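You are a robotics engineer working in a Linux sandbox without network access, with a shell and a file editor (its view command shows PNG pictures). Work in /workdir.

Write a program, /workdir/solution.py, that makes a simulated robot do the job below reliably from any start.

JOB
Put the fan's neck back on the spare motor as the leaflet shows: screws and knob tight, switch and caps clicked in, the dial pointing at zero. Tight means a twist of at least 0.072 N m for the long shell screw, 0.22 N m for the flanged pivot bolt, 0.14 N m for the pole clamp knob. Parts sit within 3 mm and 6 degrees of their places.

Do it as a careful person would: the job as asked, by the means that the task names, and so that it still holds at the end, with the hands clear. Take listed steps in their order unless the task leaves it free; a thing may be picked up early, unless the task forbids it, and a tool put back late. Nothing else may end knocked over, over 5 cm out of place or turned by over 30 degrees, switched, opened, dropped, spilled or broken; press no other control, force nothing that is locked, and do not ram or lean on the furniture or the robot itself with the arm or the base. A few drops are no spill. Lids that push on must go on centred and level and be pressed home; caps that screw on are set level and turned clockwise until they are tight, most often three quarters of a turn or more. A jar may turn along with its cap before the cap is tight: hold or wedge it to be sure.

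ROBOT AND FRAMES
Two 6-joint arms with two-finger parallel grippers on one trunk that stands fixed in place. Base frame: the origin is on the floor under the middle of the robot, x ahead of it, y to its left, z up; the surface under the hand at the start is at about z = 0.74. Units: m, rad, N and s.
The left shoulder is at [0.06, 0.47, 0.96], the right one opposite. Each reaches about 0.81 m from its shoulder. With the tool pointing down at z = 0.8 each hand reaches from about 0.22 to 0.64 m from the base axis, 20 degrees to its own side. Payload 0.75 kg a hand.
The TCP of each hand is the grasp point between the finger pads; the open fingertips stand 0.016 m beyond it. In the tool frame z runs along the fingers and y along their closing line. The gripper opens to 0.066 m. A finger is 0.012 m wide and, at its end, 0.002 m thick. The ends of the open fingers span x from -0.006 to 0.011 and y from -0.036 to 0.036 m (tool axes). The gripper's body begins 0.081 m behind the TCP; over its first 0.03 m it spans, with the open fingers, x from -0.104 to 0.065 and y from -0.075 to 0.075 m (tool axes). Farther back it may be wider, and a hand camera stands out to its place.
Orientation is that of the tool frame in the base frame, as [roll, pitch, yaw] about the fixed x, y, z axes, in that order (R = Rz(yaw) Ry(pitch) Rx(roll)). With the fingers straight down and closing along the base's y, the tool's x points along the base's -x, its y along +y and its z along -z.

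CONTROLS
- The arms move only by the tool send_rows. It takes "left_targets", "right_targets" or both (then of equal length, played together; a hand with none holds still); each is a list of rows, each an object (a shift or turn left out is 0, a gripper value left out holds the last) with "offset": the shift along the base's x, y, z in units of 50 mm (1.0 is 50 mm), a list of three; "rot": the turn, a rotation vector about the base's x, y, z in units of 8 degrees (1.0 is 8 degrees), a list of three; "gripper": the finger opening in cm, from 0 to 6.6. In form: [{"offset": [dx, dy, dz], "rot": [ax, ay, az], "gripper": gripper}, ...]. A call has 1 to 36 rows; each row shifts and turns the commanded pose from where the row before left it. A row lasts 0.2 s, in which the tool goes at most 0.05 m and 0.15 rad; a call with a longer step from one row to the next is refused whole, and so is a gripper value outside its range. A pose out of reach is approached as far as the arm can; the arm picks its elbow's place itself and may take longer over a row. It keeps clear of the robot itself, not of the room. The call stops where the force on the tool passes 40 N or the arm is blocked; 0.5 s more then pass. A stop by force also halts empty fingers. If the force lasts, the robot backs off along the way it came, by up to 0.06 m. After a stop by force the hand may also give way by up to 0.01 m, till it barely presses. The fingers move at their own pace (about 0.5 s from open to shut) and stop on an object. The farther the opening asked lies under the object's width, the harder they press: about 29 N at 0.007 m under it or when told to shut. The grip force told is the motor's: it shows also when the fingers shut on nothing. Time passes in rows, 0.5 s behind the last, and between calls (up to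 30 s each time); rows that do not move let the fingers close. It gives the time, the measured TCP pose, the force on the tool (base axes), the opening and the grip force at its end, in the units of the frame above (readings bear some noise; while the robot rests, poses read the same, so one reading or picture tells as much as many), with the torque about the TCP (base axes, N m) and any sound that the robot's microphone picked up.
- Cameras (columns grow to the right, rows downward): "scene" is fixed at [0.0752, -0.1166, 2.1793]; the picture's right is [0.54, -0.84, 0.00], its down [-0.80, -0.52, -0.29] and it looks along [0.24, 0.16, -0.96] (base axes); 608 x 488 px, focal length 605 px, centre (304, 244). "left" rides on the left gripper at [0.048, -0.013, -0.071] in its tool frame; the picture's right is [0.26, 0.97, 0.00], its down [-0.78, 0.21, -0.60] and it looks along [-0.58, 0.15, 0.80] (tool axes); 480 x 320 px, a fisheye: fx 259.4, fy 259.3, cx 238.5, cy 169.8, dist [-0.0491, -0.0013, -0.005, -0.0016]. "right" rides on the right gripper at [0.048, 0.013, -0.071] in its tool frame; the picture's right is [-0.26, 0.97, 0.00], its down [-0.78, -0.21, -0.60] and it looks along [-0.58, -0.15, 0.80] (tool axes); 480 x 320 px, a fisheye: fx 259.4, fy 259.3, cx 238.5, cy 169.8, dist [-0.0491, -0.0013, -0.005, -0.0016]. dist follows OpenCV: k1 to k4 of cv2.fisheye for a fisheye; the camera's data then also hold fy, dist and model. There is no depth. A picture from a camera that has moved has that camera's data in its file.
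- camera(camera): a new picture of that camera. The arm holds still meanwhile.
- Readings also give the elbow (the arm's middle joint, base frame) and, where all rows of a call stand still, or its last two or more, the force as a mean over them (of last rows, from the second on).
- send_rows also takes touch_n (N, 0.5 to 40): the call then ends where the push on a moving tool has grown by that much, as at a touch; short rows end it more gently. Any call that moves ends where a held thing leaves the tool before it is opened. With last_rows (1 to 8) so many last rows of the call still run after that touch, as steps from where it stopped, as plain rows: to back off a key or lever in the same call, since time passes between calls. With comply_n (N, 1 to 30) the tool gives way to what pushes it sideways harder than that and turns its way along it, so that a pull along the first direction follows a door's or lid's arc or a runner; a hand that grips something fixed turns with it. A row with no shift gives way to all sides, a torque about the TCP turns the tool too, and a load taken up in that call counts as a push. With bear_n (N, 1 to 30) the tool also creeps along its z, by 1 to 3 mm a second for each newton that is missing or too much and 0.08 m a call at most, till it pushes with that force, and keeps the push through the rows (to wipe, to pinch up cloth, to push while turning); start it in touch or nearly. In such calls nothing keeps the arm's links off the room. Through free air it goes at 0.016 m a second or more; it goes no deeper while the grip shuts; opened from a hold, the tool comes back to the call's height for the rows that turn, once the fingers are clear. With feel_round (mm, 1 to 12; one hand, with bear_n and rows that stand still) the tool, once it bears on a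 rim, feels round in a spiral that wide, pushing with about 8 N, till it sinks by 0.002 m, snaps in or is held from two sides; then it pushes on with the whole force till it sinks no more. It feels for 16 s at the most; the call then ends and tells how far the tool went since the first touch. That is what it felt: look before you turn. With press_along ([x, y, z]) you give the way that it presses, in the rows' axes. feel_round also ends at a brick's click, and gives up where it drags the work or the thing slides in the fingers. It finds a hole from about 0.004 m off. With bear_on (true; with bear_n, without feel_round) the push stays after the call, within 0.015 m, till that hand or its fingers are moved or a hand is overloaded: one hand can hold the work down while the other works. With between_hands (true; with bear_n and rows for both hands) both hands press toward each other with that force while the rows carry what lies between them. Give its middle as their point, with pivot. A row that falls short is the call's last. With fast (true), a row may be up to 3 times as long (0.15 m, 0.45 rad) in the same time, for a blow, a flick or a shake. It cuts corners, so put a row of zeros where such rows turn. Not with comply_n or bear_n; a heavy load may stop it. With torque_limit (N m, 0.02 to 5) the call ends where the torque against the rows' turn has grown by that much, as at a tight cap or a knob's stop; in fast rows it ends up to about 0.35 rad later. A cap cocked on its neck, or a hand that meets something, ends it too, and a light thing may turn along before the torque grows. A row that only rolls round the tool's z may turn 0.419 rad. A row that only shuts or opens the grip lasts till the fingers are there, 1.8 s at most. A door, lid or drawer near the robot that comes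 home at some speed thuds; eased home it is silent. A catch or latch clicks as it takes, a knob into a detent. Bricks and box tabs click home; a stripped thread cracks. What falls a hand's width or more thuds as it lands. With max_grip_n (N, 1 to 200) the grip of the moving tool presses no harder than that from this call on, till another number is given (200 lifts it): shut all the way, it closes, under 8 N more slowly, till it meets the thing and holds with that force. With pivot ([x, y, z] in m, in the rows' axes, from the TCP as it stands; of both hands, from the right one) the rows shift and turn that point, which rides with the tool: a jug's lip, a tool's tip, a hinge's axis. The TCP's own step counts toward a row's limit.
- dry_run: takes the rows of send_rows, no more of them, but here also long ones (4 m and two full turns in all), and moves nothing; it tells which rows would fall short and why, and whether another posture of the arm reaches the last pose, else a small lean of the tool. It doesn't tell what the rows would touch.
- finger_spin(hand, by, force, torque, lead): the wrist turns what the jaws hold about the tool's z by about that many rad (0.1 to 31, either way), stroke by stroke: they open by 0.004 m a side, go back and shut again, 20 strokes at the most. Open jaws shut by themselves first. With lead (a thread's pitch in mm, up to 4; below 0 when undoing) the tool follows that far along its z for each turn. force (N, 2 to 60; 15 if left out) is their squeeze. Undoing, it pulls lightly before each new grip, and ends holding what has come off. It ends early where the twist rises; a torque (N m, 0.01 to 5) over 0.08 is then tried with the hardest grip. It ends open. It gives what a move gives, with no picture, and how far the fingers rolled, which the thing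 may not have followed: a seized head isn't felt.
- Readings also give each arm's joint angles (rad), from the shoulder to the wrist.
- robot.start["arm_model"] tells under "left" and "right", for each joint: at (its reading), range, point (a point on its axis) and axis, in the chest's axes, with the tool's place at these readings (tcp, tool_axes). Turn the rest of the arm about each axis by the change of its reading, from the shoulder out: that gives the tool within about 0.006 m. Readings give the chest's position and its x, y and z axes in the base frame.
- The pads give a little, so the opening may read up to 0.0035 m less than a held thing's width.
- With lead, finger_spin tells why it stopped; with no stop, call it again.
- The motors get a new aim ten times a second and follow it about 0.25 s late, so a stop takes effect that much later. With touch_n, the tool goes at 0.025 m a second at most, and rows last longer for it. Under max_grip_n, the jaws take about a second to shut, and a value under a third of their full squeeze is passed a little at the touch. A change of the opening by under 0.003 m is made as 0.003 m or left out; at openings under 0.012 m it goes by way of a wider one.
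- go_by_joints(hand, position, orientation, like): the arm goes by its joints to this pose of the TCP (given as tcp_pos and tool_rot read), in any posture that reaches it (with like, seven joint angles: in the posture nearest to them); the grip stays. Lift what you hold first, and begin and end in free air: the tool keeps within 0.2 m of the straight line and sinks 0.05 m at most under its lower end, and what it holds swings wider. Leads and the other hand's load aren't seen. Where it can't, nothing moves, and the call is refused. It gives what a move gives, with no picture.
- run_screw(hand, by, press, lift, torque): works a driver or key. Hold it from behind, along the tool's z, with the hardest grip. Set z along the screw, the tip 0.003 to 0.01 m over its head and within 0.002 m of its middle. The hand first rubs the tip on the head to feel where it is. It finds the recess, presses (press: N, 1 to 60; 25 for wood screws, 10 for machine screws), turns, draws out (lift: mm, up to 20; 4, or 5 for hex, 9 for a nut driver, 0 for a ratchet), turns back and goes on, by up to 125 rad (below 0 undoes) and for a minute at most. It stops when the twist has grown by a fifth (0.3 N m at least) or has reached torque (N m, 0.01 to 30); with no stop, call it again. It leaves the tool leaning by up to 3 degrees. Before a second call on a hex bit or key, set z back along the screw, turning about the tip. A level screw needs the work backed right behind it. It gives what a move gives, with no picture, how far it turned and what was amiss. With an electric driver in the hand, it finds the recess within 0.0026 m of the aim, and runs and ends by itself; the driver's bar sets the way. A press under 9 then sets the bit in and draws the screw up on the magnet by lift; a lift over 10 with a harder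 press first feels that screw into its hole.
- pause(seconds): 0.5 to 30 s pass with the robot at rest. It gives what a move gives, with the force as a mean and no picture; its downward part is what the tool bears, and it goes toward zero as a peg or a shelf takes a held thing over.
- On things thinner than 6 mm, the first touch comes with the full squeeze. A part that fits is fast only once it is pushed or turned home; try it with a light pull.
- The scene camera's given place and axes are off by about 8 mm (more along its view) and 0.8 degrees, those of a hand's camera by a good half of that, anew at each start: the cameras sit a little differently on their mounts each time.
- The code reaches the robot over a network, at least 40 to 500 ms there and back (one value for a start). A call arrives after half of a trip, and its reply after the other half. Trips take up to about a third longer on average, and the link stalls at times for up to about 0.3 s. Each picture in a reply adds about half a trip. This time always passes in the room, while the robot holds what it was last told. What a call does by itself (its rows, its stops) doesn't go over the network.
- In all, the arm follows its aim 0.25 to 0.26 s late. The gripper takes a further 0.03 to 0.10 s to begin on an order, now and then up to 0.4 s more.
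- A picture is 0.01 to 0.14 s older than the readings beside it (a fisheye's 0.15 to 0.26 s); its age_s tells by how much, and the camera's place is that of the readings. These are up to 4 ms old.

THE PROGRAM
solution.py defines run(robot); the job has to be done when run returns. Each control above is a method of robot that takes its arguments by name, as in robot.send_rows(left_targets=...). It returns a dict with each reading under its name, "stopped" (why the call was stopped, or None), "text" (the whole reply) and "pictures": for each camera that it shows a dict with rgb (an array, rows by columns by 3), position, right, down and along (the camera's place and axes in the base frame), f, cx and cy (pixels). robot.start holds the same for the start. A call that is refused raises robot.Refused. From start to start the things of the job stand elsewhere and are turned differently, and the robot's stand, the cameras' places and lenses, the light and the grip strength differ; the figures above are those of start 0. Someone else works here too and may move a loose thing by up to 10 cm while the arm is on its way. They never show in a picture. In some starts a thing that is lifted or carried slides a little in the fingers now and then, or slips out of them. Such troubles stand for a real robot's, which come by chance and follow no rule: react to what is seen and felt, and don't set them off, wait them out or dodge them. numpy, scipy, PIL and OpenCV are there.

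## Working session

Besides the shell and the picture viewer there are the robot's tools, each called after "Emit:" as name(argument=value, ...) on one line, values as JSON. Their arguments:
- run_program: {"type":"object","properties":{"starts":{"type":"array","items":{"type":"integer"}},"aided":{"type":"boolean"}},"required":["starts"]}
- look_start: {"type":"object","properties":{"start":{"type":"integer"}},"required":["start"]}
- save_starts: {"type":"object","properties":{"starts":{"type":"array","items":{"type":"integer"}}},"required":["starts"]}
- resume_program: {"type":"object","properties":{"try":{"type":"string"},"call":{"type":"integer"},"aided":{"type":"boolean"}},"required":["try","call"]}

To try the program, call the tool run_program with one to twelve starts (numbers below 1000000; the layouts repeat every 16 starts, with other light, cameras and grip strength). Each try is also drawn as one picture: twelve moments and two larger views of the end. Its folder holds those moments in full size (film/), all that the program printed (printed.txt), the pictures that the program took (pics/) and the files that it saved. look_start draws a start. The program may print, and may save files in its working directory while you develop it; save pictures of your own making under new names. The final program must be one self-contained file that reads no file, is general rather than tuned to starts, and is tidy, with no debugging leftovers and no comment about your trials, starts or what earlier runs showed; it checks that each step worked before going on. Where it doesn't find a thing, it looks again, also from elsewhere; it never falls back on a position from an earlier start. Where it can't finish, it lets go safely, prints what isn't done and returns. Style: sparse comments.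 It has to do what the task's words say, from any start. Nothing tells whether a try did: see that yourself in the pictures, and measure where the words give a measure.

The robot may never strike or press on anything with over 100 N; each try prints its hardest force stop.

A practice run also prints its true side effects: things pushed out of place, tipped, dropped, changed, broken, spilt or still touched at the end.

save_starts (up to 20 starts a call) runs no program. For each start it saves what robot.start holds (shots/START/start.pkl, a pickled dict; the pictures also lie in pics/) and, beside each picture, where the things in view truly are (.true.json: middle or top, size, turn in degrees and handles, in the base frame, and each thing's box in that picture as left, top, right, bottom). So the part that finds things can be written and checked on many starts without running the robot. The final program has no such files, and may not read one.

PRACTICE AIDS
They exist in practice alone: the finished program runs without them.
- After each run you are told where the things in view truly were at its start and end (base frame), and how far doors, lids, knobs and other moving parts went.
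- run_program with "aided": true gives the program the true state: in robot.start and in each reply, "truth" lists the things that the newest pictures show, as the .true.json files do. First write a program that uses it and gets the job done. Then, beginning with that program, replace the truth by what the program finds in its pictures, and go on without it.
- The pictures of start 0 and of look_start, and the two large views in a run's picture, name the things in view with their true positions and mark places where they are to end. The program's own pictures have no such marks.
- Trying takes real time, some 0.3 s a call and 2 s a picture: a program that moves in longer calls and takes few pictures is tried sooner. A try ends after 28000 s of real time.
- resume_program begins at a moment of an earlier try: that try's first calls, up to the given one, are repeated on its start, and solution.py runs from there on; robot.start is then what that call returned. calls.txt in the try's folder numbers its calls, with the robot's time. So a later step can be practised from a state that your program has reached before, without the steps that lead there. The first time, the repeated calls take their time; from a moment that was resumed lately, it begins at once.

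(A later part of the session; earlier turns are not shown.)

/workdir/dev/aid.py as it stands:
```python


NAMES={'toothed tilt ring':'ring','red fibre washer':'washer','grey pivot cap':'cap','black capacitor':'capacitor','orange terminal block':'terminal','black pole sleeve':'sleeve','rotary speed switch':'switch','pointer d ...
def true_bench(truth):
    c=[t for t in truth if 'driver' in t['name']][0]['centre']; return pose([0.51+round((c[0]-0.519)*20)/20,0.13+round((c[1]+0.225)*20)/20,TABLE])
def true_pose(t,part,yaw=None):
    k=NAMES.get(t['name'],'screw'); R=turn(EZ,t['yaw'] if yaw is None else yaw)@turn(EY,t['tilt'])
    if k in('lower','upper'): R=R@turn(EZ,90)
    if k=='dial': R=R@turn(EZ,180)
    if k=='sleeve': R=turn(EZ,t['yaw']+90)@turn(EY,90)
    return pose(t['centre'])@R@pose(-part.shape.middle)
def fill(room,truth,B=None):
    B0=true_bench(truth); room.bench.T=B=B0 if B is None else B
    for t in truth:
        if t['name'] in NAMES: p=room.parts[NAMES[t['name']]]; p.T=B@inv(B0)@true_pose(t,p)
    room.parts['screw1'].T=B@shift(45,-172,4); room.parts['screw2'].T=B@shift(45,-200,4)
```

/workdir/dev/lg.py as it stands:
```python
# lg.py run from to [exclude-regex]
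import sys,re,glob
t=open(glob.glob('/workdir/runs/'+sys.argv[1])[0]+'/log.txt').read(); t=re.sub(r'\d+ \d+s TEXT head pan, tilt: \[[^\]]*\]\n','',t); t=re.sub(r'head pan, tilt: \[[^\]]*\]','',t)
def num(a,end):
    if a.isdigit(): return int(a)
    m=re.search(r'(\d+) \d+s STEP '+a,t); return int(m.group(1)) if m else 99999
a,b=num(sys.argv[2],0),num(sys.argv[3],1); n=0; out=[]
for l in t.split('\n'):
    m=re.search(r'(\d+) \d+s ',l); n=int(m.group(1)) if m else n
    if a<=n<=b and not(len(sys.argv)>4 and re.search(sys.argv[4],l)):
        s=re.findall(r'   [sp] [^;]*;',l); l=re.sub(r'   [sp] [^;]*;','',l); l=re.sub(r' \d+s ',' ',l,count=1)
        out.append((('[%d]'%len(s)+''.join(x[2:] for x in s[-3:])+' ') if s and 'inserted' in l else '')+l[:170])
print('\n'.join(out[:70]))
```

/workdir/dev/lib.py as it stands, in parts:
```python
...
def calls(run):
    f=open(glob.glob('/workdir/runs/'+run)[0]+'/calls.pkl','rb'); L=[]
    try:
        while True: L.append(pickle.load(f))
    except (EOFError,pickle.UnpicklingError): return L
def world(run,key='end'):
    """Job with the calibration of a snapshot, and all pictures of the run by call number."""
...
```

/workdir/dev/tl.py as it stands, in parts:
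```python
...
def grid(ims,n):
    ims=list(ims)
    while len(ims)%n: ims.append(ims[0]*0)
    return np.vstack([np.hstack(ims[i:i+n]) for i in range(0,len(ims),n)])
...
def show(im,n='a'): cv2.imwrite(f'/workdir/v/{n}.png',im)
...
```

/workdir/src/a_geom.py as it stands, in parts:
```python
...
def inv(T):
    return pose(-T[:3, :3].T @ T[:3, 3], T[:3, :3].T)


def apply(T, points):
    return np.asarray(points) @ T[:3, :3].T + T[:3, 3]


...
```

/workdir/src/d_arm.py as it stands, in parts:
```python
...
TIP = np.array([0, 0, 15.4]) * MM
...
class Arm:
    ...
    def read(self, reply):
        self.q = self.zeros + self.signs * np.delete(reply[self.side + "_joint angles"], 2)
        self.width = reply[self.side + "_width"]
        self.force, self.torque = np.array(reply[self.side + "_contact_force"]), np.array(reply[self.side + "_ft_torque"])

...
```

```bash
cd /workdir/dev; for s in 52 49 63; do python lg.py 023_start$s turn_bolt 9999 'settled|TEXT stopped in row . .left hand.: the torque' | cut -c1-200 | tail -32; done; tail -22 ../runs/023_start51/log.txt | cut -c1-150
```

```text
230 refine pivot bolt n 175 score 0.57 moved 0.3,0.1,7.5 0.2,0.1,0.0 est-true 0.3,0.1,0.7 tilt 0/0 yaw 73/13.0
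230 refine pivot bolt n 175 score 0.66 moved 0.8,0.8,7.7 4.5,-3.0,-0.0 est-true 0.8,0.8,0.8 tilt 5/0 yaw 73/13.0
230 STEP turn_bolt real 276 cpu 43
244 stroke q5 0.01 w 16.2 Fz 9 -1.3,0.7,6.8 [0.51, 0.33, 0.817] 12.00
252 stroke q5 -2.76 w 16.2 Fz -0 0.5,0.1,8.4 [0.51, 0.33, 0.817] 94.00
253 stroke q5 2.63 w 9.1 Fz 0 1.0,-0.1,8.8 [0.51, 0.33, 0.816] 162.00
257 stroke q5 -2.76 w 17.1 Fz -3 -1.7,0.5,6.4 [0.51, 0.33, 0.816] 161.00
258 stroke q5 2.63 w 9.1 Fz -1 -0.7,-0.1,6.9 [0.51, 0.33, 0.815] -147.00
262 stroke q5 -2.77 w 17.1 Fz -1 -1.1,0.6,6.1 [0.51, 0.33, 0.815] -147.00
263 stroke q5 2.62 w 9.0 Fz -0 -0.8,-0.0,6.1 [0.51, 0.33, 0.814] -105.00
267 stroke q5 -2.77 w 17.0 Fz -1 -0.9,-0.1,4.6 [0.51, 0.33, 0.814] -105.00
268 stroke q5 2.62 w 9.1 Fz -0 0.6,0.1,5.1 [0.51, 0.33, 0.813] -56.00
271 stroke q5 -2.76 w 17.1 Fz -0 0.2,-0.8,4.2 [0.51, 0.33, 0.813] -57.00
272 stroke q5 2.62 w 8.9 Fz -0 0.6,0.2,4.2 [0.51, 0.33, 0.812] -8.00
278 stroke q5 -2.76 w 16.9 Fz -2 -0.2,-1.1,3.4 [0.51, 0.33, 0.812] -8.00
279 stroke q5 2.63 w 9.1 Fz 0 0.8,0.4,3.4 [0.51, 0.33, 0.811] 34.00
283 stroke q5 -2.78 w 17.1 Fz -1 1.0,-0.5,2.6 [0.51, 0.33, 0.811] 34.00
284 stroke q5 2.61 w 8.7 Fz -0 3.6,0.8,2.6 [0.51, 0.33, 0.811] 111.00
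289 stroke q5 -2.78 w 16.7 Fz -0 0.7,-0.5,2.5 [0.51, 0.33, 0.811] 111.00
290 TEXT stopped in row 7 (left hand): the held thing left the tool; the commanded pose is now the measured one
290 stroke q5 -0.68 w 0.0 Fz -0 -3.8,-7.0,1.9 [0.51, 0.33, 0.811] 112.00
299 stroke q5 -0.66 w 8.3 Fz 1 -0.3,-0.4,3.9 [0.51, 0.33, 0.811] 113.00
299 grip 31.10
309 TEXT stopped in row 2 (left hand): the held thing left the tool; the commanded pose is now the measured one
309 FAILED bolt the left arm was stopped
312 RESULT bolt est-true 0.0,0.0,-0.9 tilt 0/0 yaw -2/116.0
312 STEP end real 390 cpu 43

437 stroke q5 -2.70 w 17.0 Fz 0 -0.3,-0.1,6.1 [0.51, 0.13, 0.816] -78.00
438 stroke q5 2.70 w 9.2 Fz -0 0.4,0.4,6.1 [0.51, 0.13, 0.815] -27.00
441 stroke q5 -2.69 w 17.0 Fz -3 -0.5,0.2,6.3 [0.51, 0.13, 0.815] -27.00
442 stroke q5 2.69 w 9.2 Fz 1 0.2,1.1,5.1 [0.51, 0.13, 0.814] 20.00
446 stroke q5 -2.69 w 17.0 Fz -3 0.7,0.2,5.3 [0.51, 0.13, 0.814] 20.00
447 stroke q5 2.70 w 9.5 Fz 1 0.5,0.3,4.2 [0.51, 0.13, 0.813] 73.00
451 stroke q5 -2.70 w 17.3 Fz -2 0.5,0.8,3.9 [0.51, 0.13, 0.813] 73.00
452 stroke q5 2.70 w 8.8 Fz 0 0.8,0.1,3.9 [0.51, 0.13, 0.812] 143.00
455 stroke q5 -2.69 w 17.0 Fz -3 0.8,0.6,3.5 [0.51, 0.13, 0.812] 143.00
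456 stroke q5 2.70 w 8.8 Fz 0 1.1,0.4,2.9 [0.51, 0.13, 0.811] -168.00
460 stroke q5 -2.70 w 17.0 Fz -2 0.3,-0.1,2.3 [0.51, 0.13, 0.811] -168.00
461 stroke q5 2.69 w 9.5 Fz 0 1.5,-0.0,1.7 [0.51, 0.13, 0.811] -106.00
464 stroke q5 -2.69 w 17.3 Fz -0 0.9,-0.3,1.3 [0.51, 0.13, 0.811] -106.00
465 TEXT stopped in row 7 (left hand): the held thing left the tool; the commanded pose is now the measured one
465 stroke q5 -0.80 w 0.0 Fz -0 -3.8,-6.1,1.8 [0.51, 0.13, 0.811] -54.00
477 stroke q5 -0.55 w 0.0 Fz 1 -1.4,-3.8,5.6 [0.51, 0.13, 0.811] -62.00
477 grip 25.40
490 stroke q5 0.16 w 0.0 Fz -1 -0.2,-2.6,5.5 [0.51, 0.13, 0.811] -62.00
490   twist 13 2 4 6 9 5 1 9 -12 5 10 -6 yaw -62 -62 -62 -62 -62 -62 -62 -62 -62 -62 -62 -62 w 0 0
516 stroke q5 -0.53 w 24.8 Fz 8 0.8,-2.2,-0.2 [0.51, 0.13, 0.811] -62.00
518 stroke q5 -0.53 w 0.0 Fz 3 0.6,-5.0,6.3 [0.51, 0.13, 0.811] -49.00
518 grip 26.20
531 stroke q5 0.19 w 0.0 Fz -0 1.0,-4.4,6.3 [0.51, 0.13, 0.811] -49.00
531   twist -7 -4 3 -1 11 -5 6 4 -4 8 9 -8 yaw -49 -49 -49 -49 -49 -49 -49 -49 -49 -49 -49 -49 w 0 0
556 stroke q5 -0.55 w 24.8 Fz 9 -0.5,-0.8,-0.5 [0.51, 0.13, 0.811] -49.00
558 stroke q5 -0.55 w 17.7 Fz -2 -2.1,-3.2,0.8 [0.51, 0.13, 0.811] -43.00
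558 grip 32.80
560 TEXT stopped in row 2 (left hand): the force on the tool passed its limit at 40 N (the readings are from after the stop); the commanded pose is now the measured one
560 FAILED bolt the left arm was stopped
563 RESULT bolt est-true 0.0,0.0,-0.9 tilt 0/0 yaw 0/-38.0
563 STEP end real 807 cpu 91

375 stroke q5 -0.38 w 9.0 Fz 1 0.2,0.2,7.2 [0.46, 0.18, 0.815] -79.00
375 grip 32.70
388 stroke q5 0.34 w 9.0 Fz 0 -0.1,-0.0,7.4 [0.46, 0.18, 0.815] -122.00
388   twist 4 1 9 5 7 7 0 0 -1 2 2 10 yaw -83 -87 -90 -94 -98 -101 -105 -108 -112 -115 -118 -122 w 9 9
411 stroke q5 -0.35 w 25.2 Fz 8 0.7,-0.4,-0.5 [0.46, 0.18, 0.815] -122.00
413 stroke q5 -0.35 w 19.3 Fz -0 0.7,-0.4,-0.5 [0.46, 0.18, 0.815] -122.00
413 grip 33.10
426 stroke q5 0.37 w 19.3 Fz 0 0.2,-0.7,-1.1 [0.46, 0.18, 0.815] -162.00
426   twist -1 1 2 -2 1 1 -2 9 -2 4 0 0 yaw -125 -128 -132 -135 -139 -142 -145 -149 -152 -155 -159 -162 w 19 19
444 stroke q5 -0.36 w 25.5 Fz 10 1.1,-0.4,-0.0 [0.46, 0.18, 0.815] -162.00
446 stroke q5 -0.36 w 19.3 Fz -0 0.9,0.1,-0.0 [0.46, 0.18, 0.815] -162.00
446 grip 33.50
459 stroke q5 0.35 w 19.3 Fz 1 0.3,-0.7,0.1 [0.46, 0.18, 0.815] 158.00
459   twist 4 0 0 -1 1 -2 -2 3 1 0 0 -1 yaw -165 -168 -171 -175 -178 178 175 171 168 164 161 158 w 19 19
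479 stroke q5 -0.36 w 25.5 Fz 9 0.6,-0.3,-0.5 [0.46, 0.18, 0.815] 158.00
481 stroke q5 -0.36 w 19.6 Fz -0 0.7,0.2,-0.5 [0.46, 0.18, 0.815] 158.00
481 grip 32.70
494 stroke q5 0.36 w 18.8 Fz -1 0.4,-0.2,-0.5 [0.46, 0.18, 0.815] 115.00
494   twist 6 6 2 2 1 2 3 6 2 1 3 0 yaw 155 151 147 144 141 137 133 130 126 122 119 115 w 19 19
520 stroke q5 -0.35 w 25.8 Fz 8 0.0,-0.2,-1.1 [0.46, 0.18, 0.815] 116.00
522 stroke q5 -0.35 w 19.6 Fz 1 0.3,-0.3,-0.1 [0.46, 0.18, 0.815] 116.00
522 grip 32.50
535 stroke q5 0.32 w 19.3 Fz -1 0.2,-0.3,-0.6 [0.46, 0.18, 0.815] 78.00
535   twist 4 7 8 1 5 6 5 6 3 9 8 38 yaw 113 110 106 102 99 96 93 89 86 82 79 78 w 19 20
557 stroke q5 -0.39 w 25.5 Fz 9 0.5,0.2,-0.9 [0.46, 0.18, 0.815] 80.00
559 stroke q5 -0.39 w 19.6 Fz 0 1.2,0.1,-0.8 [0.46, 0.18, 0.815] 80.00
559 grip 32.80
572 stroke q5 0.28 w 19.3 Fz 0 -0.2,0.6,-0.2 [0.46, 0.18, 0.815] 48.00
572   twist 5 7 6 4 9 5 6 5 7 47 49 47 yaw 77 74 71 68 65 61 59 55 52 52 50 48 w 19 20
577 RESULT bolt est-true 0.0,0.0,-4.8 tilt 0/0 yaw -0/49.0
577 STEP end real 677 cpu 77

  File "solution.py", line 1310, in go
    self.travel(arm, q, opening)
    ~~~~~~~~~~~^^^^^^^^^^^^^^^^^
  File "solution.py", line 1288, in travel
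    arm.follow(self.way(arm, goal, max(arm.width, opening or 0)), opening, free=False)
    ~~~~~~~~~~^^^^^^^^^^^^^^^^^^^^^^^^^^^^^^^^^^^^^^^^^^^^^^^^^^^^^^^^^^^^^^^^^^^^^^^^
  File "solution.py", line 897, in follow
    self.play(aims + aims[-1:] * rest, opening)
    ~~~~~~~~~^^^^^^^^^^^^^^^^^^^^^^^^^^^^^^^^^^
  File "solution.py", line 889, in play
    self.moved(part[-1], self.robot.send_rows(**{self.side + "_targets": rows}, **limits))
                         ~~~~~~~~~~~~~~~~~~~~^^^^^^^^^^^^^^^^^^^^^^^^^^^^^^^^^^^^^^^^^^^^
  File "solution.py", line 2048, in call
    r=getattr(s.r,name)(**k); s.n+=1; s.merge(r.get('truth'))
           ~~~~~~~~~~~~^^
Refused: row 1 steps farther than a row can; nothing moved

73 163s STEP end real 136 cpu 29
```

```bash
cd /workdir/dev; export OMP_NUM_THREADS=1 OPENBLAS_NUM_THREADS=1
cat > s9.py <<'EOF'
# s9.py run a b : per call tip position rel. bench, joints, force
from lib import *
job,P=world(sys.argv[1]); a,b=map(int,sys.argv[2:4]); q0=None
for n,name,k,r in calls(sys.argv[1]):
    if a<=n<=b and 'clock' in r:
        arm=job.arms['right_targets' in k or k.get('hand')=='right']; arm.read(r); q0=arm.q if q0 is None else q0
        print(n,name[:2],'%.0f'%r['clock'],(apply(inv(job.bench.T)@arm.tool,TIP)*1e3).round(1),((arm.q-q0)*1e3).round().astype(int),'F',arm.force.round().astype(int),'Tz %.2f w %.1f'%(arm.torque[2],arm.width*1e3),r['stopped'] or '')
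EOF
python s9.py 023_start49 464 478; python s9.py 023_start49 510 519;  python s9.py 023_start49 554 561; python lg.py 023_start63 turn_bolt 376 | cut -c1-160; grep -h "force on the tool" -B3 ../runs/023_start63/log.txt | cut -c1-200; python - <<'EOF'
from lib import *
F=sorted(glob.glob('../runs/023_start49/ov/*shot*'))+sorted(glob.glob('../runs/023_start63/ov/*shot*'))[:5]
show(grid([cv2.imread(f) for f in F],5))
EOF
```

```text
464 go 919 [ 0.9 -0.3 82.1] [0 0 0 0 0 0] F [ 13 -10   0] Tz 0.03 w 17.3 
465 se 922 [-3.8 -6.  82.6] [ -12   -2    2   -3    0 1888] F [ 0 -1  0] Tz 0.02 w 0.0 stopped in row 7 (left hand): the held thing left the tool; the commanded pose is now the measured one
466 se 924 [-10.6 -10.9  82.5] [ -21   -2    2  -17   11 2286] F [-8  4  0] Tz 0.01 w 17.0 
467 go 925 [ -9.1 -11.6  82.4] [ -42   -2    4   42    2 2234] F [ 11 -13   2] Tz 0.12 w 16.7 
468 go 926 [ -8.6 -11.4  84.6] [ -61   -4    4   96    5 2202] F [-12   6  -2] Tz 0.02 w 16.7 
469 go 927 [-4.5 -7.7 84. ] [ -73   -5   14  156   -7 2169] F [ 15 -17   2] Tz 0.11 w 17.0 
470 go 928 [-1.5 -3.1 85.2] [ -77   -9   23  194  -10 2171] F [ 6 -5 -1] Tz 0.01 w 17.0 
471 go 929 [ 0.4 -1.1 84.3] [ -77   -9   28  208  -16 2138] F [ 9 -7  1] Tz 0.09 w 17.0 
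472 go 930 [ 0.6 -0.8 84.1] [ -77  -11   33  210  -21 2136] F [ 7 -6  1] Tz -0.09 w 17.0 
473 go 931 [ 0.  -0.8 84. ] [ -77  -11   33  208  -19 2136] F [ 17 -15   2] Tz 0.11 w 17.0 
474 go 932 [-0.  -0.8 84. ] [ -77  -12   35  208  -21 2136] F [ 8 -7  2] Tz 0.03 w 17.0 
475 go 933 [-0.5 -1.8 83. ] [ -78  -14   42  206  -30 2136] F [ 14 -14   1] Tz 0.08 w 17.0 
476 go 934 [-0.8 -2.1 82.9] [ -78  -14   42  204  -30 2136] F [ 3 -2 -1] Tz -0.03 w 17.0 
477 se 935 [-1.4 -3.8 86.4] [ -80  -19   39  201  -26 2139] F [-2  2  1] Tz -0.03 w 0.0 
510 go 970 [ 0.8 -0.8 80.8] [0 0 0 0 0 0] F [-13  12   2] Tz -0.08 w 25.2 
511 go 971 [ 0.8 -0.8 80.8] [0 0 0 0 0 0] F [-4  4  5] Tz 0.07 w 24.8 
512 go 972 [ 0.6 -0.6 79.6] [0 2 0 0 0 0] F [-4  2  6] Tz 0.11 w 24.8 
513 go 973 [ 0.7 -0.8 79.1] [ 0  2  2  0 -4  0] F [ 6 -7  8] Tz 0.09 w 24.8 
514 go 974 [ 1.  -1.1 79.1] [ 0  2  2  0 -6  0] F [ 6 -6  8] Tz 0.12 w 24.8 
515 go 975 [ 0.7 -2.2 80.6] [-2  5 -9  0  5  4] F [-15  13   6] Tz -0.08 w 24.8 
516 go 976 [ 0.7 -2.2 80.6] [-2  5 -9  0  5  5] F [ 4 -3  8] Tz 0.08 w 24.8 
517 go 977 [ 0.4 -1.9 80.6] [-2  5 -9  0  7  5] F [-5  5 -2] Tz -0.11 w 24.8 
518 se 978 [ 0.6 -5.  87.1] [ -6  -5 -12   0   8   5] F [ 2 -3  3] Tz 0.12 w 0.0 
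554 go 1016 [-0.8 -1.1 80.2] [0 0 0 0 0 0] F [-14  12   5] Tz -0.08 w 24.8 
555 go 1017 [-0.5 -0.8 80.3] [0 0 0 2 0 0] F [-12  11   7] Tz -0.03 w 24.8 
556 go 1018 [-0.5 -0.8 80.3] [0 0 0 2 0 0] F [-2  1  9] Tz 0.08 w 24.8 
557 go 1019 [-0.5 -0.8 80.3] [0 0 0 2 0 0] F [ 6 -5 -2] Tz -0.08 w 24.8 
558 se 1025 [-2.1 -3.2 81.6] [-2 -2 -2 -7  2  0] F [-2  2 -2] Tz -0.06 w 17.7 
560 se 1027 [-1.9 -4.3 87.2] [ -5 -11  -3  -2   6   9] F [-11   9   2] Tz -0.14 w 16.7 stopped in row 2 (left hand): the force on the tool passed its limit at 40 N (the readings are from after the stop); the commanded pose is now the measured one
561 se 1029 [-2.2 -3.2 86. ] [-4 -9 -3 -2  9  9] F [0 0 0] Tz 0.00 w 30.6 
347 refine pivot bolt n 148 score 0.41 moved 0.0,-0.0,6.2 0.2,-0.9,-0.0 est-true 0.0,-0.0,-0.6 tilt 1/0 yaw -0/-57.0
347 refine pivot bolt n 148 score 0.48 moved 1.2,0.2,5.2 1.0,-2.9,0.0 est-true 1.2,0.2,-1.6 tilt 3/0 yaw -0/-57.0
347 STEP turn_bolt real 449 cpu 76
353 settled 0.4,0.4,3.4 rot -0.3,-0.6,0.1 F 5.4,-3.3,-0.5 w 16.0 z 107.6
360 stroke q5 -0.08 w 16.0 Fz 9 0.4,0.4,6.4 [0.46, 0.18, 0.816] -57.00
365 stroke q5 -2.68 w 16.0 Fz -2 0.7,-0.3,7.8 [0.46, 0.18, 0.817] -54.00
366 stroke q5 2.71 w 9.0 Fz -1 1.0,-0.6,7.8 [0.46, 0.18, 0.816] 1.00
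369 stroke q5 -2.69 w 17.1 Fz -2 -0.7,0.4,7.8 [0.46, 0.18, 0.816] 1.00
370 TEXT stopped in row 5 (left hand): the held thing left the tool; the commanded pose is now the measured one
370 stroke q5 -1.44 w 0.0 Fz 1 1.0,0.1,9.1 [0.46, 0.18, 0.815] -77.00
375 stroke q5 -0.38 w 9.0 Fz 1 0.2,0.2,7.2 [0.46, 0.18, 0.815] -79.00
375 grip 32.70
196 315s RESULT washer est-true 0.0,1.0,-0.7 tilt 0/0 yaw -0/-30.0
196 315s STEP bolt real 252 cpu 42
196 315s route pivot bolt 1.38 right via tilt 26 slope 1 w 21 open 28
201 331s TEXT stopped (right hand): the force on the tool passed its limit at 40 N (the readings are from after the stop); the commanded pose is now the measured one
--
224 394s settled 0.3,-0.2,3.0 rot -0.2,-0.5,-0.2 F -6.6,-5.1,5.0 w 27.4 z 26.2
   s 1.1,0.3,1.8 Fz5;   s 1.5,0.6,1.9 Fz4;   s 1.1,0.4,0.7 Fz4;   s 1.4,0.5,-0.3 Fz4;229 398s gripped 1.3,0.8,-0.1 rot 0.0,-0.7,-0.1 F -1.7,-0.5,4.6 w 19.3 z 23.1
231 401s grasp pivot bolt n 122 score 0.42 moved 0.2,0.3,0.5 0.7,0.7,1.6 est-true 1.3,0.4,0.6 tilt 71/71 yaw -75/18.0 0.42 0.42
232 403s TEXT stopped in row 3 (right hand): the force on the tool passed its limit at 41 N (the readings are from after the stop); the commanded pose is now the measured one
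```

View /workdir/v/a.png

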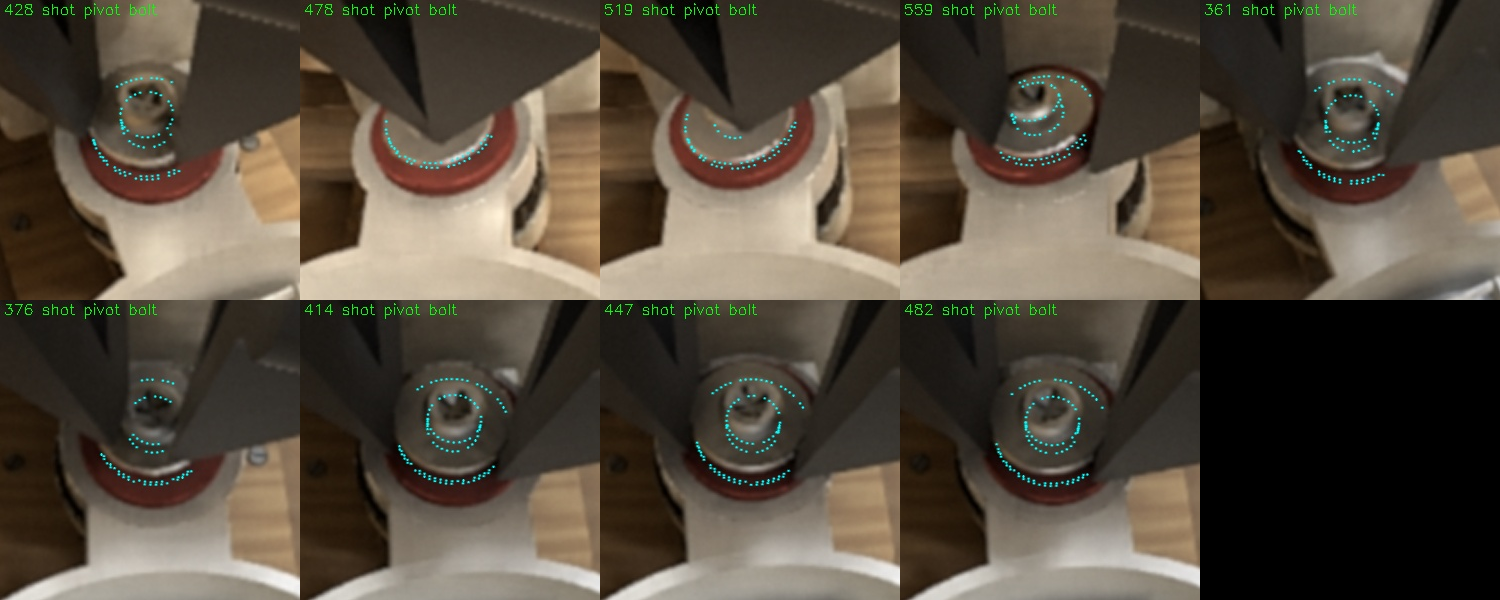

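```bash
cd /workdir; wc -l src/*.py dev/*.py
```

```text
   280 src/a_geom.py
   182 src/b_shapes.py
   194 src/c_vision.py
   315 src/d_arm.py
   139 src/e_parts.py
   177 src/f_room.py
   166 src/g_hands.py
   333 src/h_search.py
   231 src/j_job.py
    11 dev/a2.py
     7 dev/a3.py
     9 dev/a4.py
     7 dev/a5.py
     9 dev/a6.py
    18 dev/a7.py
    21 dev/a8.py
    16 dev/aid.py
    39 dev/am.py
    13 dev/am2.py
    12 dev/am3.py
   124 dev/ba.py
    37 dev/base0.py
    70 dev/col0.py
    17 dev/e1.py
    18 dev/e2.py
    20 dev/e3.py
    36 dev/e4.py
     9 dev/ed.py
    19 dev/fr.py
    83 dev/hooks.py
    22 dev/kin0.py
    13 dev/lg.py
    47 dev/lib.py
    24 dev/m_aided.py
    22 dev/m_e5.py
    38 dev/m_job.py
    17 dev/m_rec.py
    16 dev/m_x.py
     5 dev/mk.py
     7 dev/ov.py
    12 dev/p1.py
    29 dev/p10.py
     7 dev/p11.py
    10 dev/p2.py
    10 dev/p3.py
    15 dev/p4.py
    13 dev/p5.py
    17 dev/p6.py
    13 dev/p7.py
    10 dev/p8.py
    25 dev/p9.py
     8 dev/q.py
    35 dev/refit.py
    16 dev/s1.py
     5 dev/s2.py
    11 dev/s3.py
    16 dev/s4.py
     9 dev/s5.py
    10 dev/s6.py
    14 dev/s7.py
    30 dev/s8.py
     7 dev/s9.py
    26 dev/sfm.py
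    18 dev/t1.py
    30 dev/t2.py
    40 dev/t3.py
    14 dev/t4.py
    13 dev/t5.py
    16 dev/t6.py
    31 dev/tl.py
   118 dev/vis0.py
  3451 total
```

```bash
cd /workdir; cat src/j_job.py
```

```text
# ---------------------------------------------------------------- the job

PUSH = 32
PECKS = [np.zeros(3)] * 2 + [turn(EZ, a)[:3, 0] * r * MM for r, step in ((1.2, 90), (2.2, 60)) for a in range(0, 360, step)]


class Job(Search):
    def seat_of(self, key):
        seat = SEATS[key]
        return self.parts.get(seat.base, self.bench).T @ seat.T

    def insert(self, arm, key, goal):
        """Sets the held part into its seat, feeling round for it where it doesn't go in; tells whether it did."""
        part, seat = arm.held, SEATS[key]
        spin = inv(self.seat_of(key)) @ lifted(goal, -seat.drop)
        self.go(arm, self.hover(arm, goal @ inv(arm.grasp), arm.width, seat.entry - seat.drop + 18 * MM))
        arm.clicked = False
        for aside in PECKS:
            picture = self.look(arm)
            self.check_grasp(arm, picture)
            if seat.base:
                self.refine(self.parts[seat.base], [picture], (0.4, 0.4, 0.2), 0.3, (1,))
            T, lead = pose(aside) @ self.seat_of(key) @ spin @ inv(arm.grasp), apply(arm.grasp, seat.lead)
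            if not np.isfinite(self.effort(arm, lifted(T, seat.drop + 5 * MM)[None], arm.width, self.things(), 40)[0]):
                break
            self.come_down(arm, lifted(T, seat.entry), 4 * MM, lead)
            note("picture", arm)
            arm.dip(lifted(T, seat.entry - 2.5 * MM), lead, 2)
            self.sink(arm, arm.height(T, lead) - (seat.drop or -1.5 * MM), lead)
            note("inserted", arm, T, lead)
            entered = arm.height(T, lead) < max(seat.entry - 3 * MM, 2.3 * MM)
            if seat.push:
                self.press(arm, PUSH, lead)
                note("inserted", arm, T, lead)
            if arm.clicked or entered:
                self.withdraw(arm)
                part.T = self.seat_of(key) @ spin
                return True
            arm.glide(lifted(T, seat.entry + 6 * MM))
        arm.glide(self.hover(arm, arm.tool, arm.width, 10 * MM))
        return False

    def press_home(self, key):
        """Presses on a part's top with the fingertips; tells whether it clicked."""
        height, opening = SEATS[key].push
        arm, T = self.stance(apply(self.seat_of(key), EZ * height))
        self.go(arm, self.hover(arm, T, opening), opening)
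        self.come_down(arm, T, 8 * MM, TIP, within=1 * MM)
        arm.clicked = False
        self.sink(arm, 10 * MM, TIP)
        self.press(arm, PUSH, TIP)
        note("inserted", arm, T, TIP)
        self.withdraw(arm)
        return arm.clicked

    def seated(self, arm, key):
        """Looks whether a part sits in its place; if not, its pose is what the picture shows."""
        part, seat, picture = self.parts[key], SEATS[key], self.look(arm)
        T = lifted(part.T, seat.drop * bool(seat.thread))
        home, astray = (Fit(part.shape, T, part.doubt(T, *doubt), [picture], self.things(part), (3, 2, 1))
                        for doubt in (((0.6, 0.6, 0.6 + 2 * bool(seat.thread)), 1), (3, 6)))
        note("refine", part, [picture], home)
        note("refine", part, [picture], astray)
        good = home.score > max(0.15, 0.75 * astray.score)
        part.T = home.T if good else astray.T
        return good

    def stance(self, point):
        """The arm and the pose with which the fingertips reach a point most upright."""
        for lean in range(30):
            for arm in sorted(self.arms, key=lambda arm: norm(point - arm.shoulder)):
                T = pose(point) @ turn(EZ, heading(point - arm.shoulder)) @ turn(EY, -lean) @ DOWN @ pose(-TIP)
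                if arm.stretch(arm.joints(lifted(T, 30 * MM))) < REACH - 2 * MM:
                    return arm, T
        raise Trouble("that lies out of reach")

    def wind_back(self, arm, T, roll, opening, height):
        """Opens the jaws, rolls them back and centres them on T again."""
        self.wind(arm, roll - arm.aim[5], opening)
        T = T @ turn(EZ, (arm.q[5] - arm.joints(T)[5]) / DEG)
        arm.settle(T, TIP, 1.1 * MM, height)
        arm.nudge(np.zeros(6), relax=True)

    def wind(self, arm, by, opening=0, **limits):
        """Sets the jaws and rolls them clockwise; tells whether that went freely."""
        try:
            arm.play([arm.aim + np.eye(6)[5] * a for a in np.linspace(0, by, 2 + int(abs(by) / 0.38))], opening, **limits)
        except Trouble:
            return False
        return True

    def tighten(self, arm, key):
        part, seat = self.parts[key], SEATS[key]
        base, thread = self.parts.get(seat.base, self.bench), seat.thread
        arm, T = self.stance(apply(self.seat_of(key), EZ * thread.running[0]))
        self.go(arm, lifted(T, 28 * MM), WIDEST)
        picture = self.look(arm)
        if seat.base:
            self.refine(base, [picture], (0.7, 0.7, 0.1), 0.3)
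        part.T = lifted(base.T @ seat.T, 5 * MM)
        self.refine(part, [picture], (0.2, 0.2, 3), 0.2)
        part.T = base.T @ seat.T
        high, low = (pose(apply(part.T, EZ * height) - apply(T, TIP)) @ T for height, _ in (thread.running, thread.tightening))
        left = TURNS * 2 * np.pi
        self.come_down(arm, lifted(high, TURNS * PITCH * thread.follow), 1 * MM, TIP, thread.running[1] + 9 * MM, 1.5 * MM)
        note("snapshot", "turn_" + key)
        outward = heading(part.T[:3, 3] - base.T[:3, 3]) if seat.base else heading(high[:3, 0])
        middle = wrap(heading(high[:3, 0]) - outward) * DEG
        for _ in range(8):
            while left > 0:
                by = 5.4 if left > 5 else min(left + 0.2, 2.8)
                gap = left / (2 * np.pi) * PITCH
                self.wind_back(arm, lifted(high, gap * thread.follow), np.clip(middle - by / 2, -2.9, 2.9 - by),
                               thread.running[1] + 9 * MM, 0.6 * MM + 0.4 * gap * (1 - thread.follow))
                note("stroke", arm, part, low)
                free = self.wind(arm, by, torque_limit=0.08, max_grip_n=thread.squeeze)
                left = (left - by) * free
                note("stroke", arm, part, low)
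            left = 2.6
            for i in range(3):
                arm.play([arm.aim], thread.tightening[1] + 7 * MM, max_grip_n=200)
                self.wind_back(arm, low, 2.6 * round(middle / np.pi) - 0.35, thread.tightening[1] + 7 * MM, 0.4 * MM)
                arm.grip(0)
                twists = []
                while len(twists) < 12 and sum(twists[-4:]) < 4 * 1.3 * thread.torque:
                    arm.play([arm.aim + np.eye(6)[5] * a for a in (0.03, 0.06)])
                    twists.append(arm.torque[2] - 0.03)
                note("stroke", arm, part, low, np.array(twists) * 100)
                note("shot", arm, part)
                if np.mean(twists[-4:]) < 0.03:
                    break
                if sum(twists[-4:]) >= 4 * 1.3 * thread.torque or i == 2:
                    arm.grip(thread.tightening[1] + 9 * MM)
                    self.withdraw(arm)
                    return True
        raise Trouble(f"the {part.name} doesn't get tight")

    def seats(self, key):
        return lifted(self.seat_of(key), SEATS[key].drop) @ self.parts[key].turns

    def advance(self, key):
        """Moves a part one leg toward its seat; tells whether it is in there now."""
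        part, seat = self.parts[key], SEATS[key]
        take, stops = self.route(part, self.seats(key))
        note("route", part, take, stops)
        if not np.isfinite(take.cost):
            return self.make_room(key)
        self.take(part, take)
        goal = None if stops else self.placing(take.arm, self.seats(key))
        if goal is None or not self.insert(take.arm, key, goal):
            self.set_down(take.arm, stops or self.stops(part, self.seats(key), self.things()))
            return False
        clicked = take.arm.clicked
        part.fitted = clicked or self.seated(take.arm, key) and (not seat.push or self.press_home(key))
        return part.fitted

    def move_aside(self, key, obstacles=()):
        part = self.parts[key]
        take = self.snatch(part, self.things(part))
        note("route", part, take, True)
        if not np.isfinite(take.cost):
            return self.make_room(key)
        things = [*self.things(), *obstacles]
        self.take(part, take)
        poses, there, _ = self.stops(part, part.T[None], things, (0.3, 0.38, -0.25))
        self.set_down(take.arm, (poses, there, 3 * (poses[:, 0, 2, 2] != part.stays[0][2, 2])))
        return True

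    def make_room(self, key):
        """Moves the loose part aside that lies nearest to one which can't be taken."""
        part = self.parts[key]
        gaps = {k: self.distance(apply(part.T, part.points), [(p.shape, p.T)]).min() for k, p in self.parts.items()
                if p is not part and p.T is not None and not p.fitted and k not in SCREW_HOLES}
        for other in sorted(gaps, key=gaps.get):
            if gaps[other] < FAR and np.isfinite(self.snatch(self.parts[other], self.things(self.parts[other])).cost):
                self.persist(other, self.move_aside)
                return False
        raise Trouble(f"there is no way to take the {part.name}")

    def clear_cradle(self):
        """Moves the parts aside that the shells would come to stand over."""
        lower = self.seat_of("lower")
        shells = [(self.parts["lower"].shape, lower), (self.parts["upper"].shape, lower @ SEATS["upper"].T)]
        fixed = self.things(*self.parts.values())
        for key, part in self.parts.items():
            if part.T is None or part.fitted or key in ("lower", *SCREW_HOLES):
                continue
            if self.distance(apply(part.T, part.points), shells, 0.13).min() < 0.12:
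                later = self.snatch(part, fixed + shells[:1 + (SEATS[key].base != "lower")], 4)
                if later.cost > self.snatch(part, fixed, 4).cost + 2:
                    self.persist(key, functools.partial(self.move_aside, obstacles=shells))

    def recover(self, key):
        """Frees the hands after a mishap, and finds the part again."""
        part, arm = self.parts[key], self.busy
        if arm.held is not None:
            arm.grip(0)
            if arm.width > EMPTY:
                arm.glide(self.hover(arm, arm.tool, arm.width, 10 * MM))
                self.check_grasp(arm, self.look(arm))
                return self.set_down(arm, self.stops(part, self.seats(key), self.things()))
        self.withdraw(arm)
        if not part.fitted:
            self.regain(part)

    def persist(self, key, step):
        """Repeats a step till it tells that it is done, recovering from mishaps between."""
        mishaps, troubled = [], False
        for _ in range(12):
            try:
                if troubled:
                    self.recover(key)
                troubled = False
                if step(key):
                    return
            except (Trouble, self.robot.Refused) as trouble:
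                note("TROUBLE", trouble)
                mishaps.append(trouble)
                troubled = True
                if len(mishaps) > 4:
                    break
        raise Trouble(mishaps[-1] if mishaps else f"the {self.parts[key].name} doesn't go into its place")

    def fit_part(self, key):
        if key == "lower":
            self.clear_cradle()
        self.persist(key, self.advance)
        if SEATS[key].thread:
            self.persist(key, self.tighten)
```

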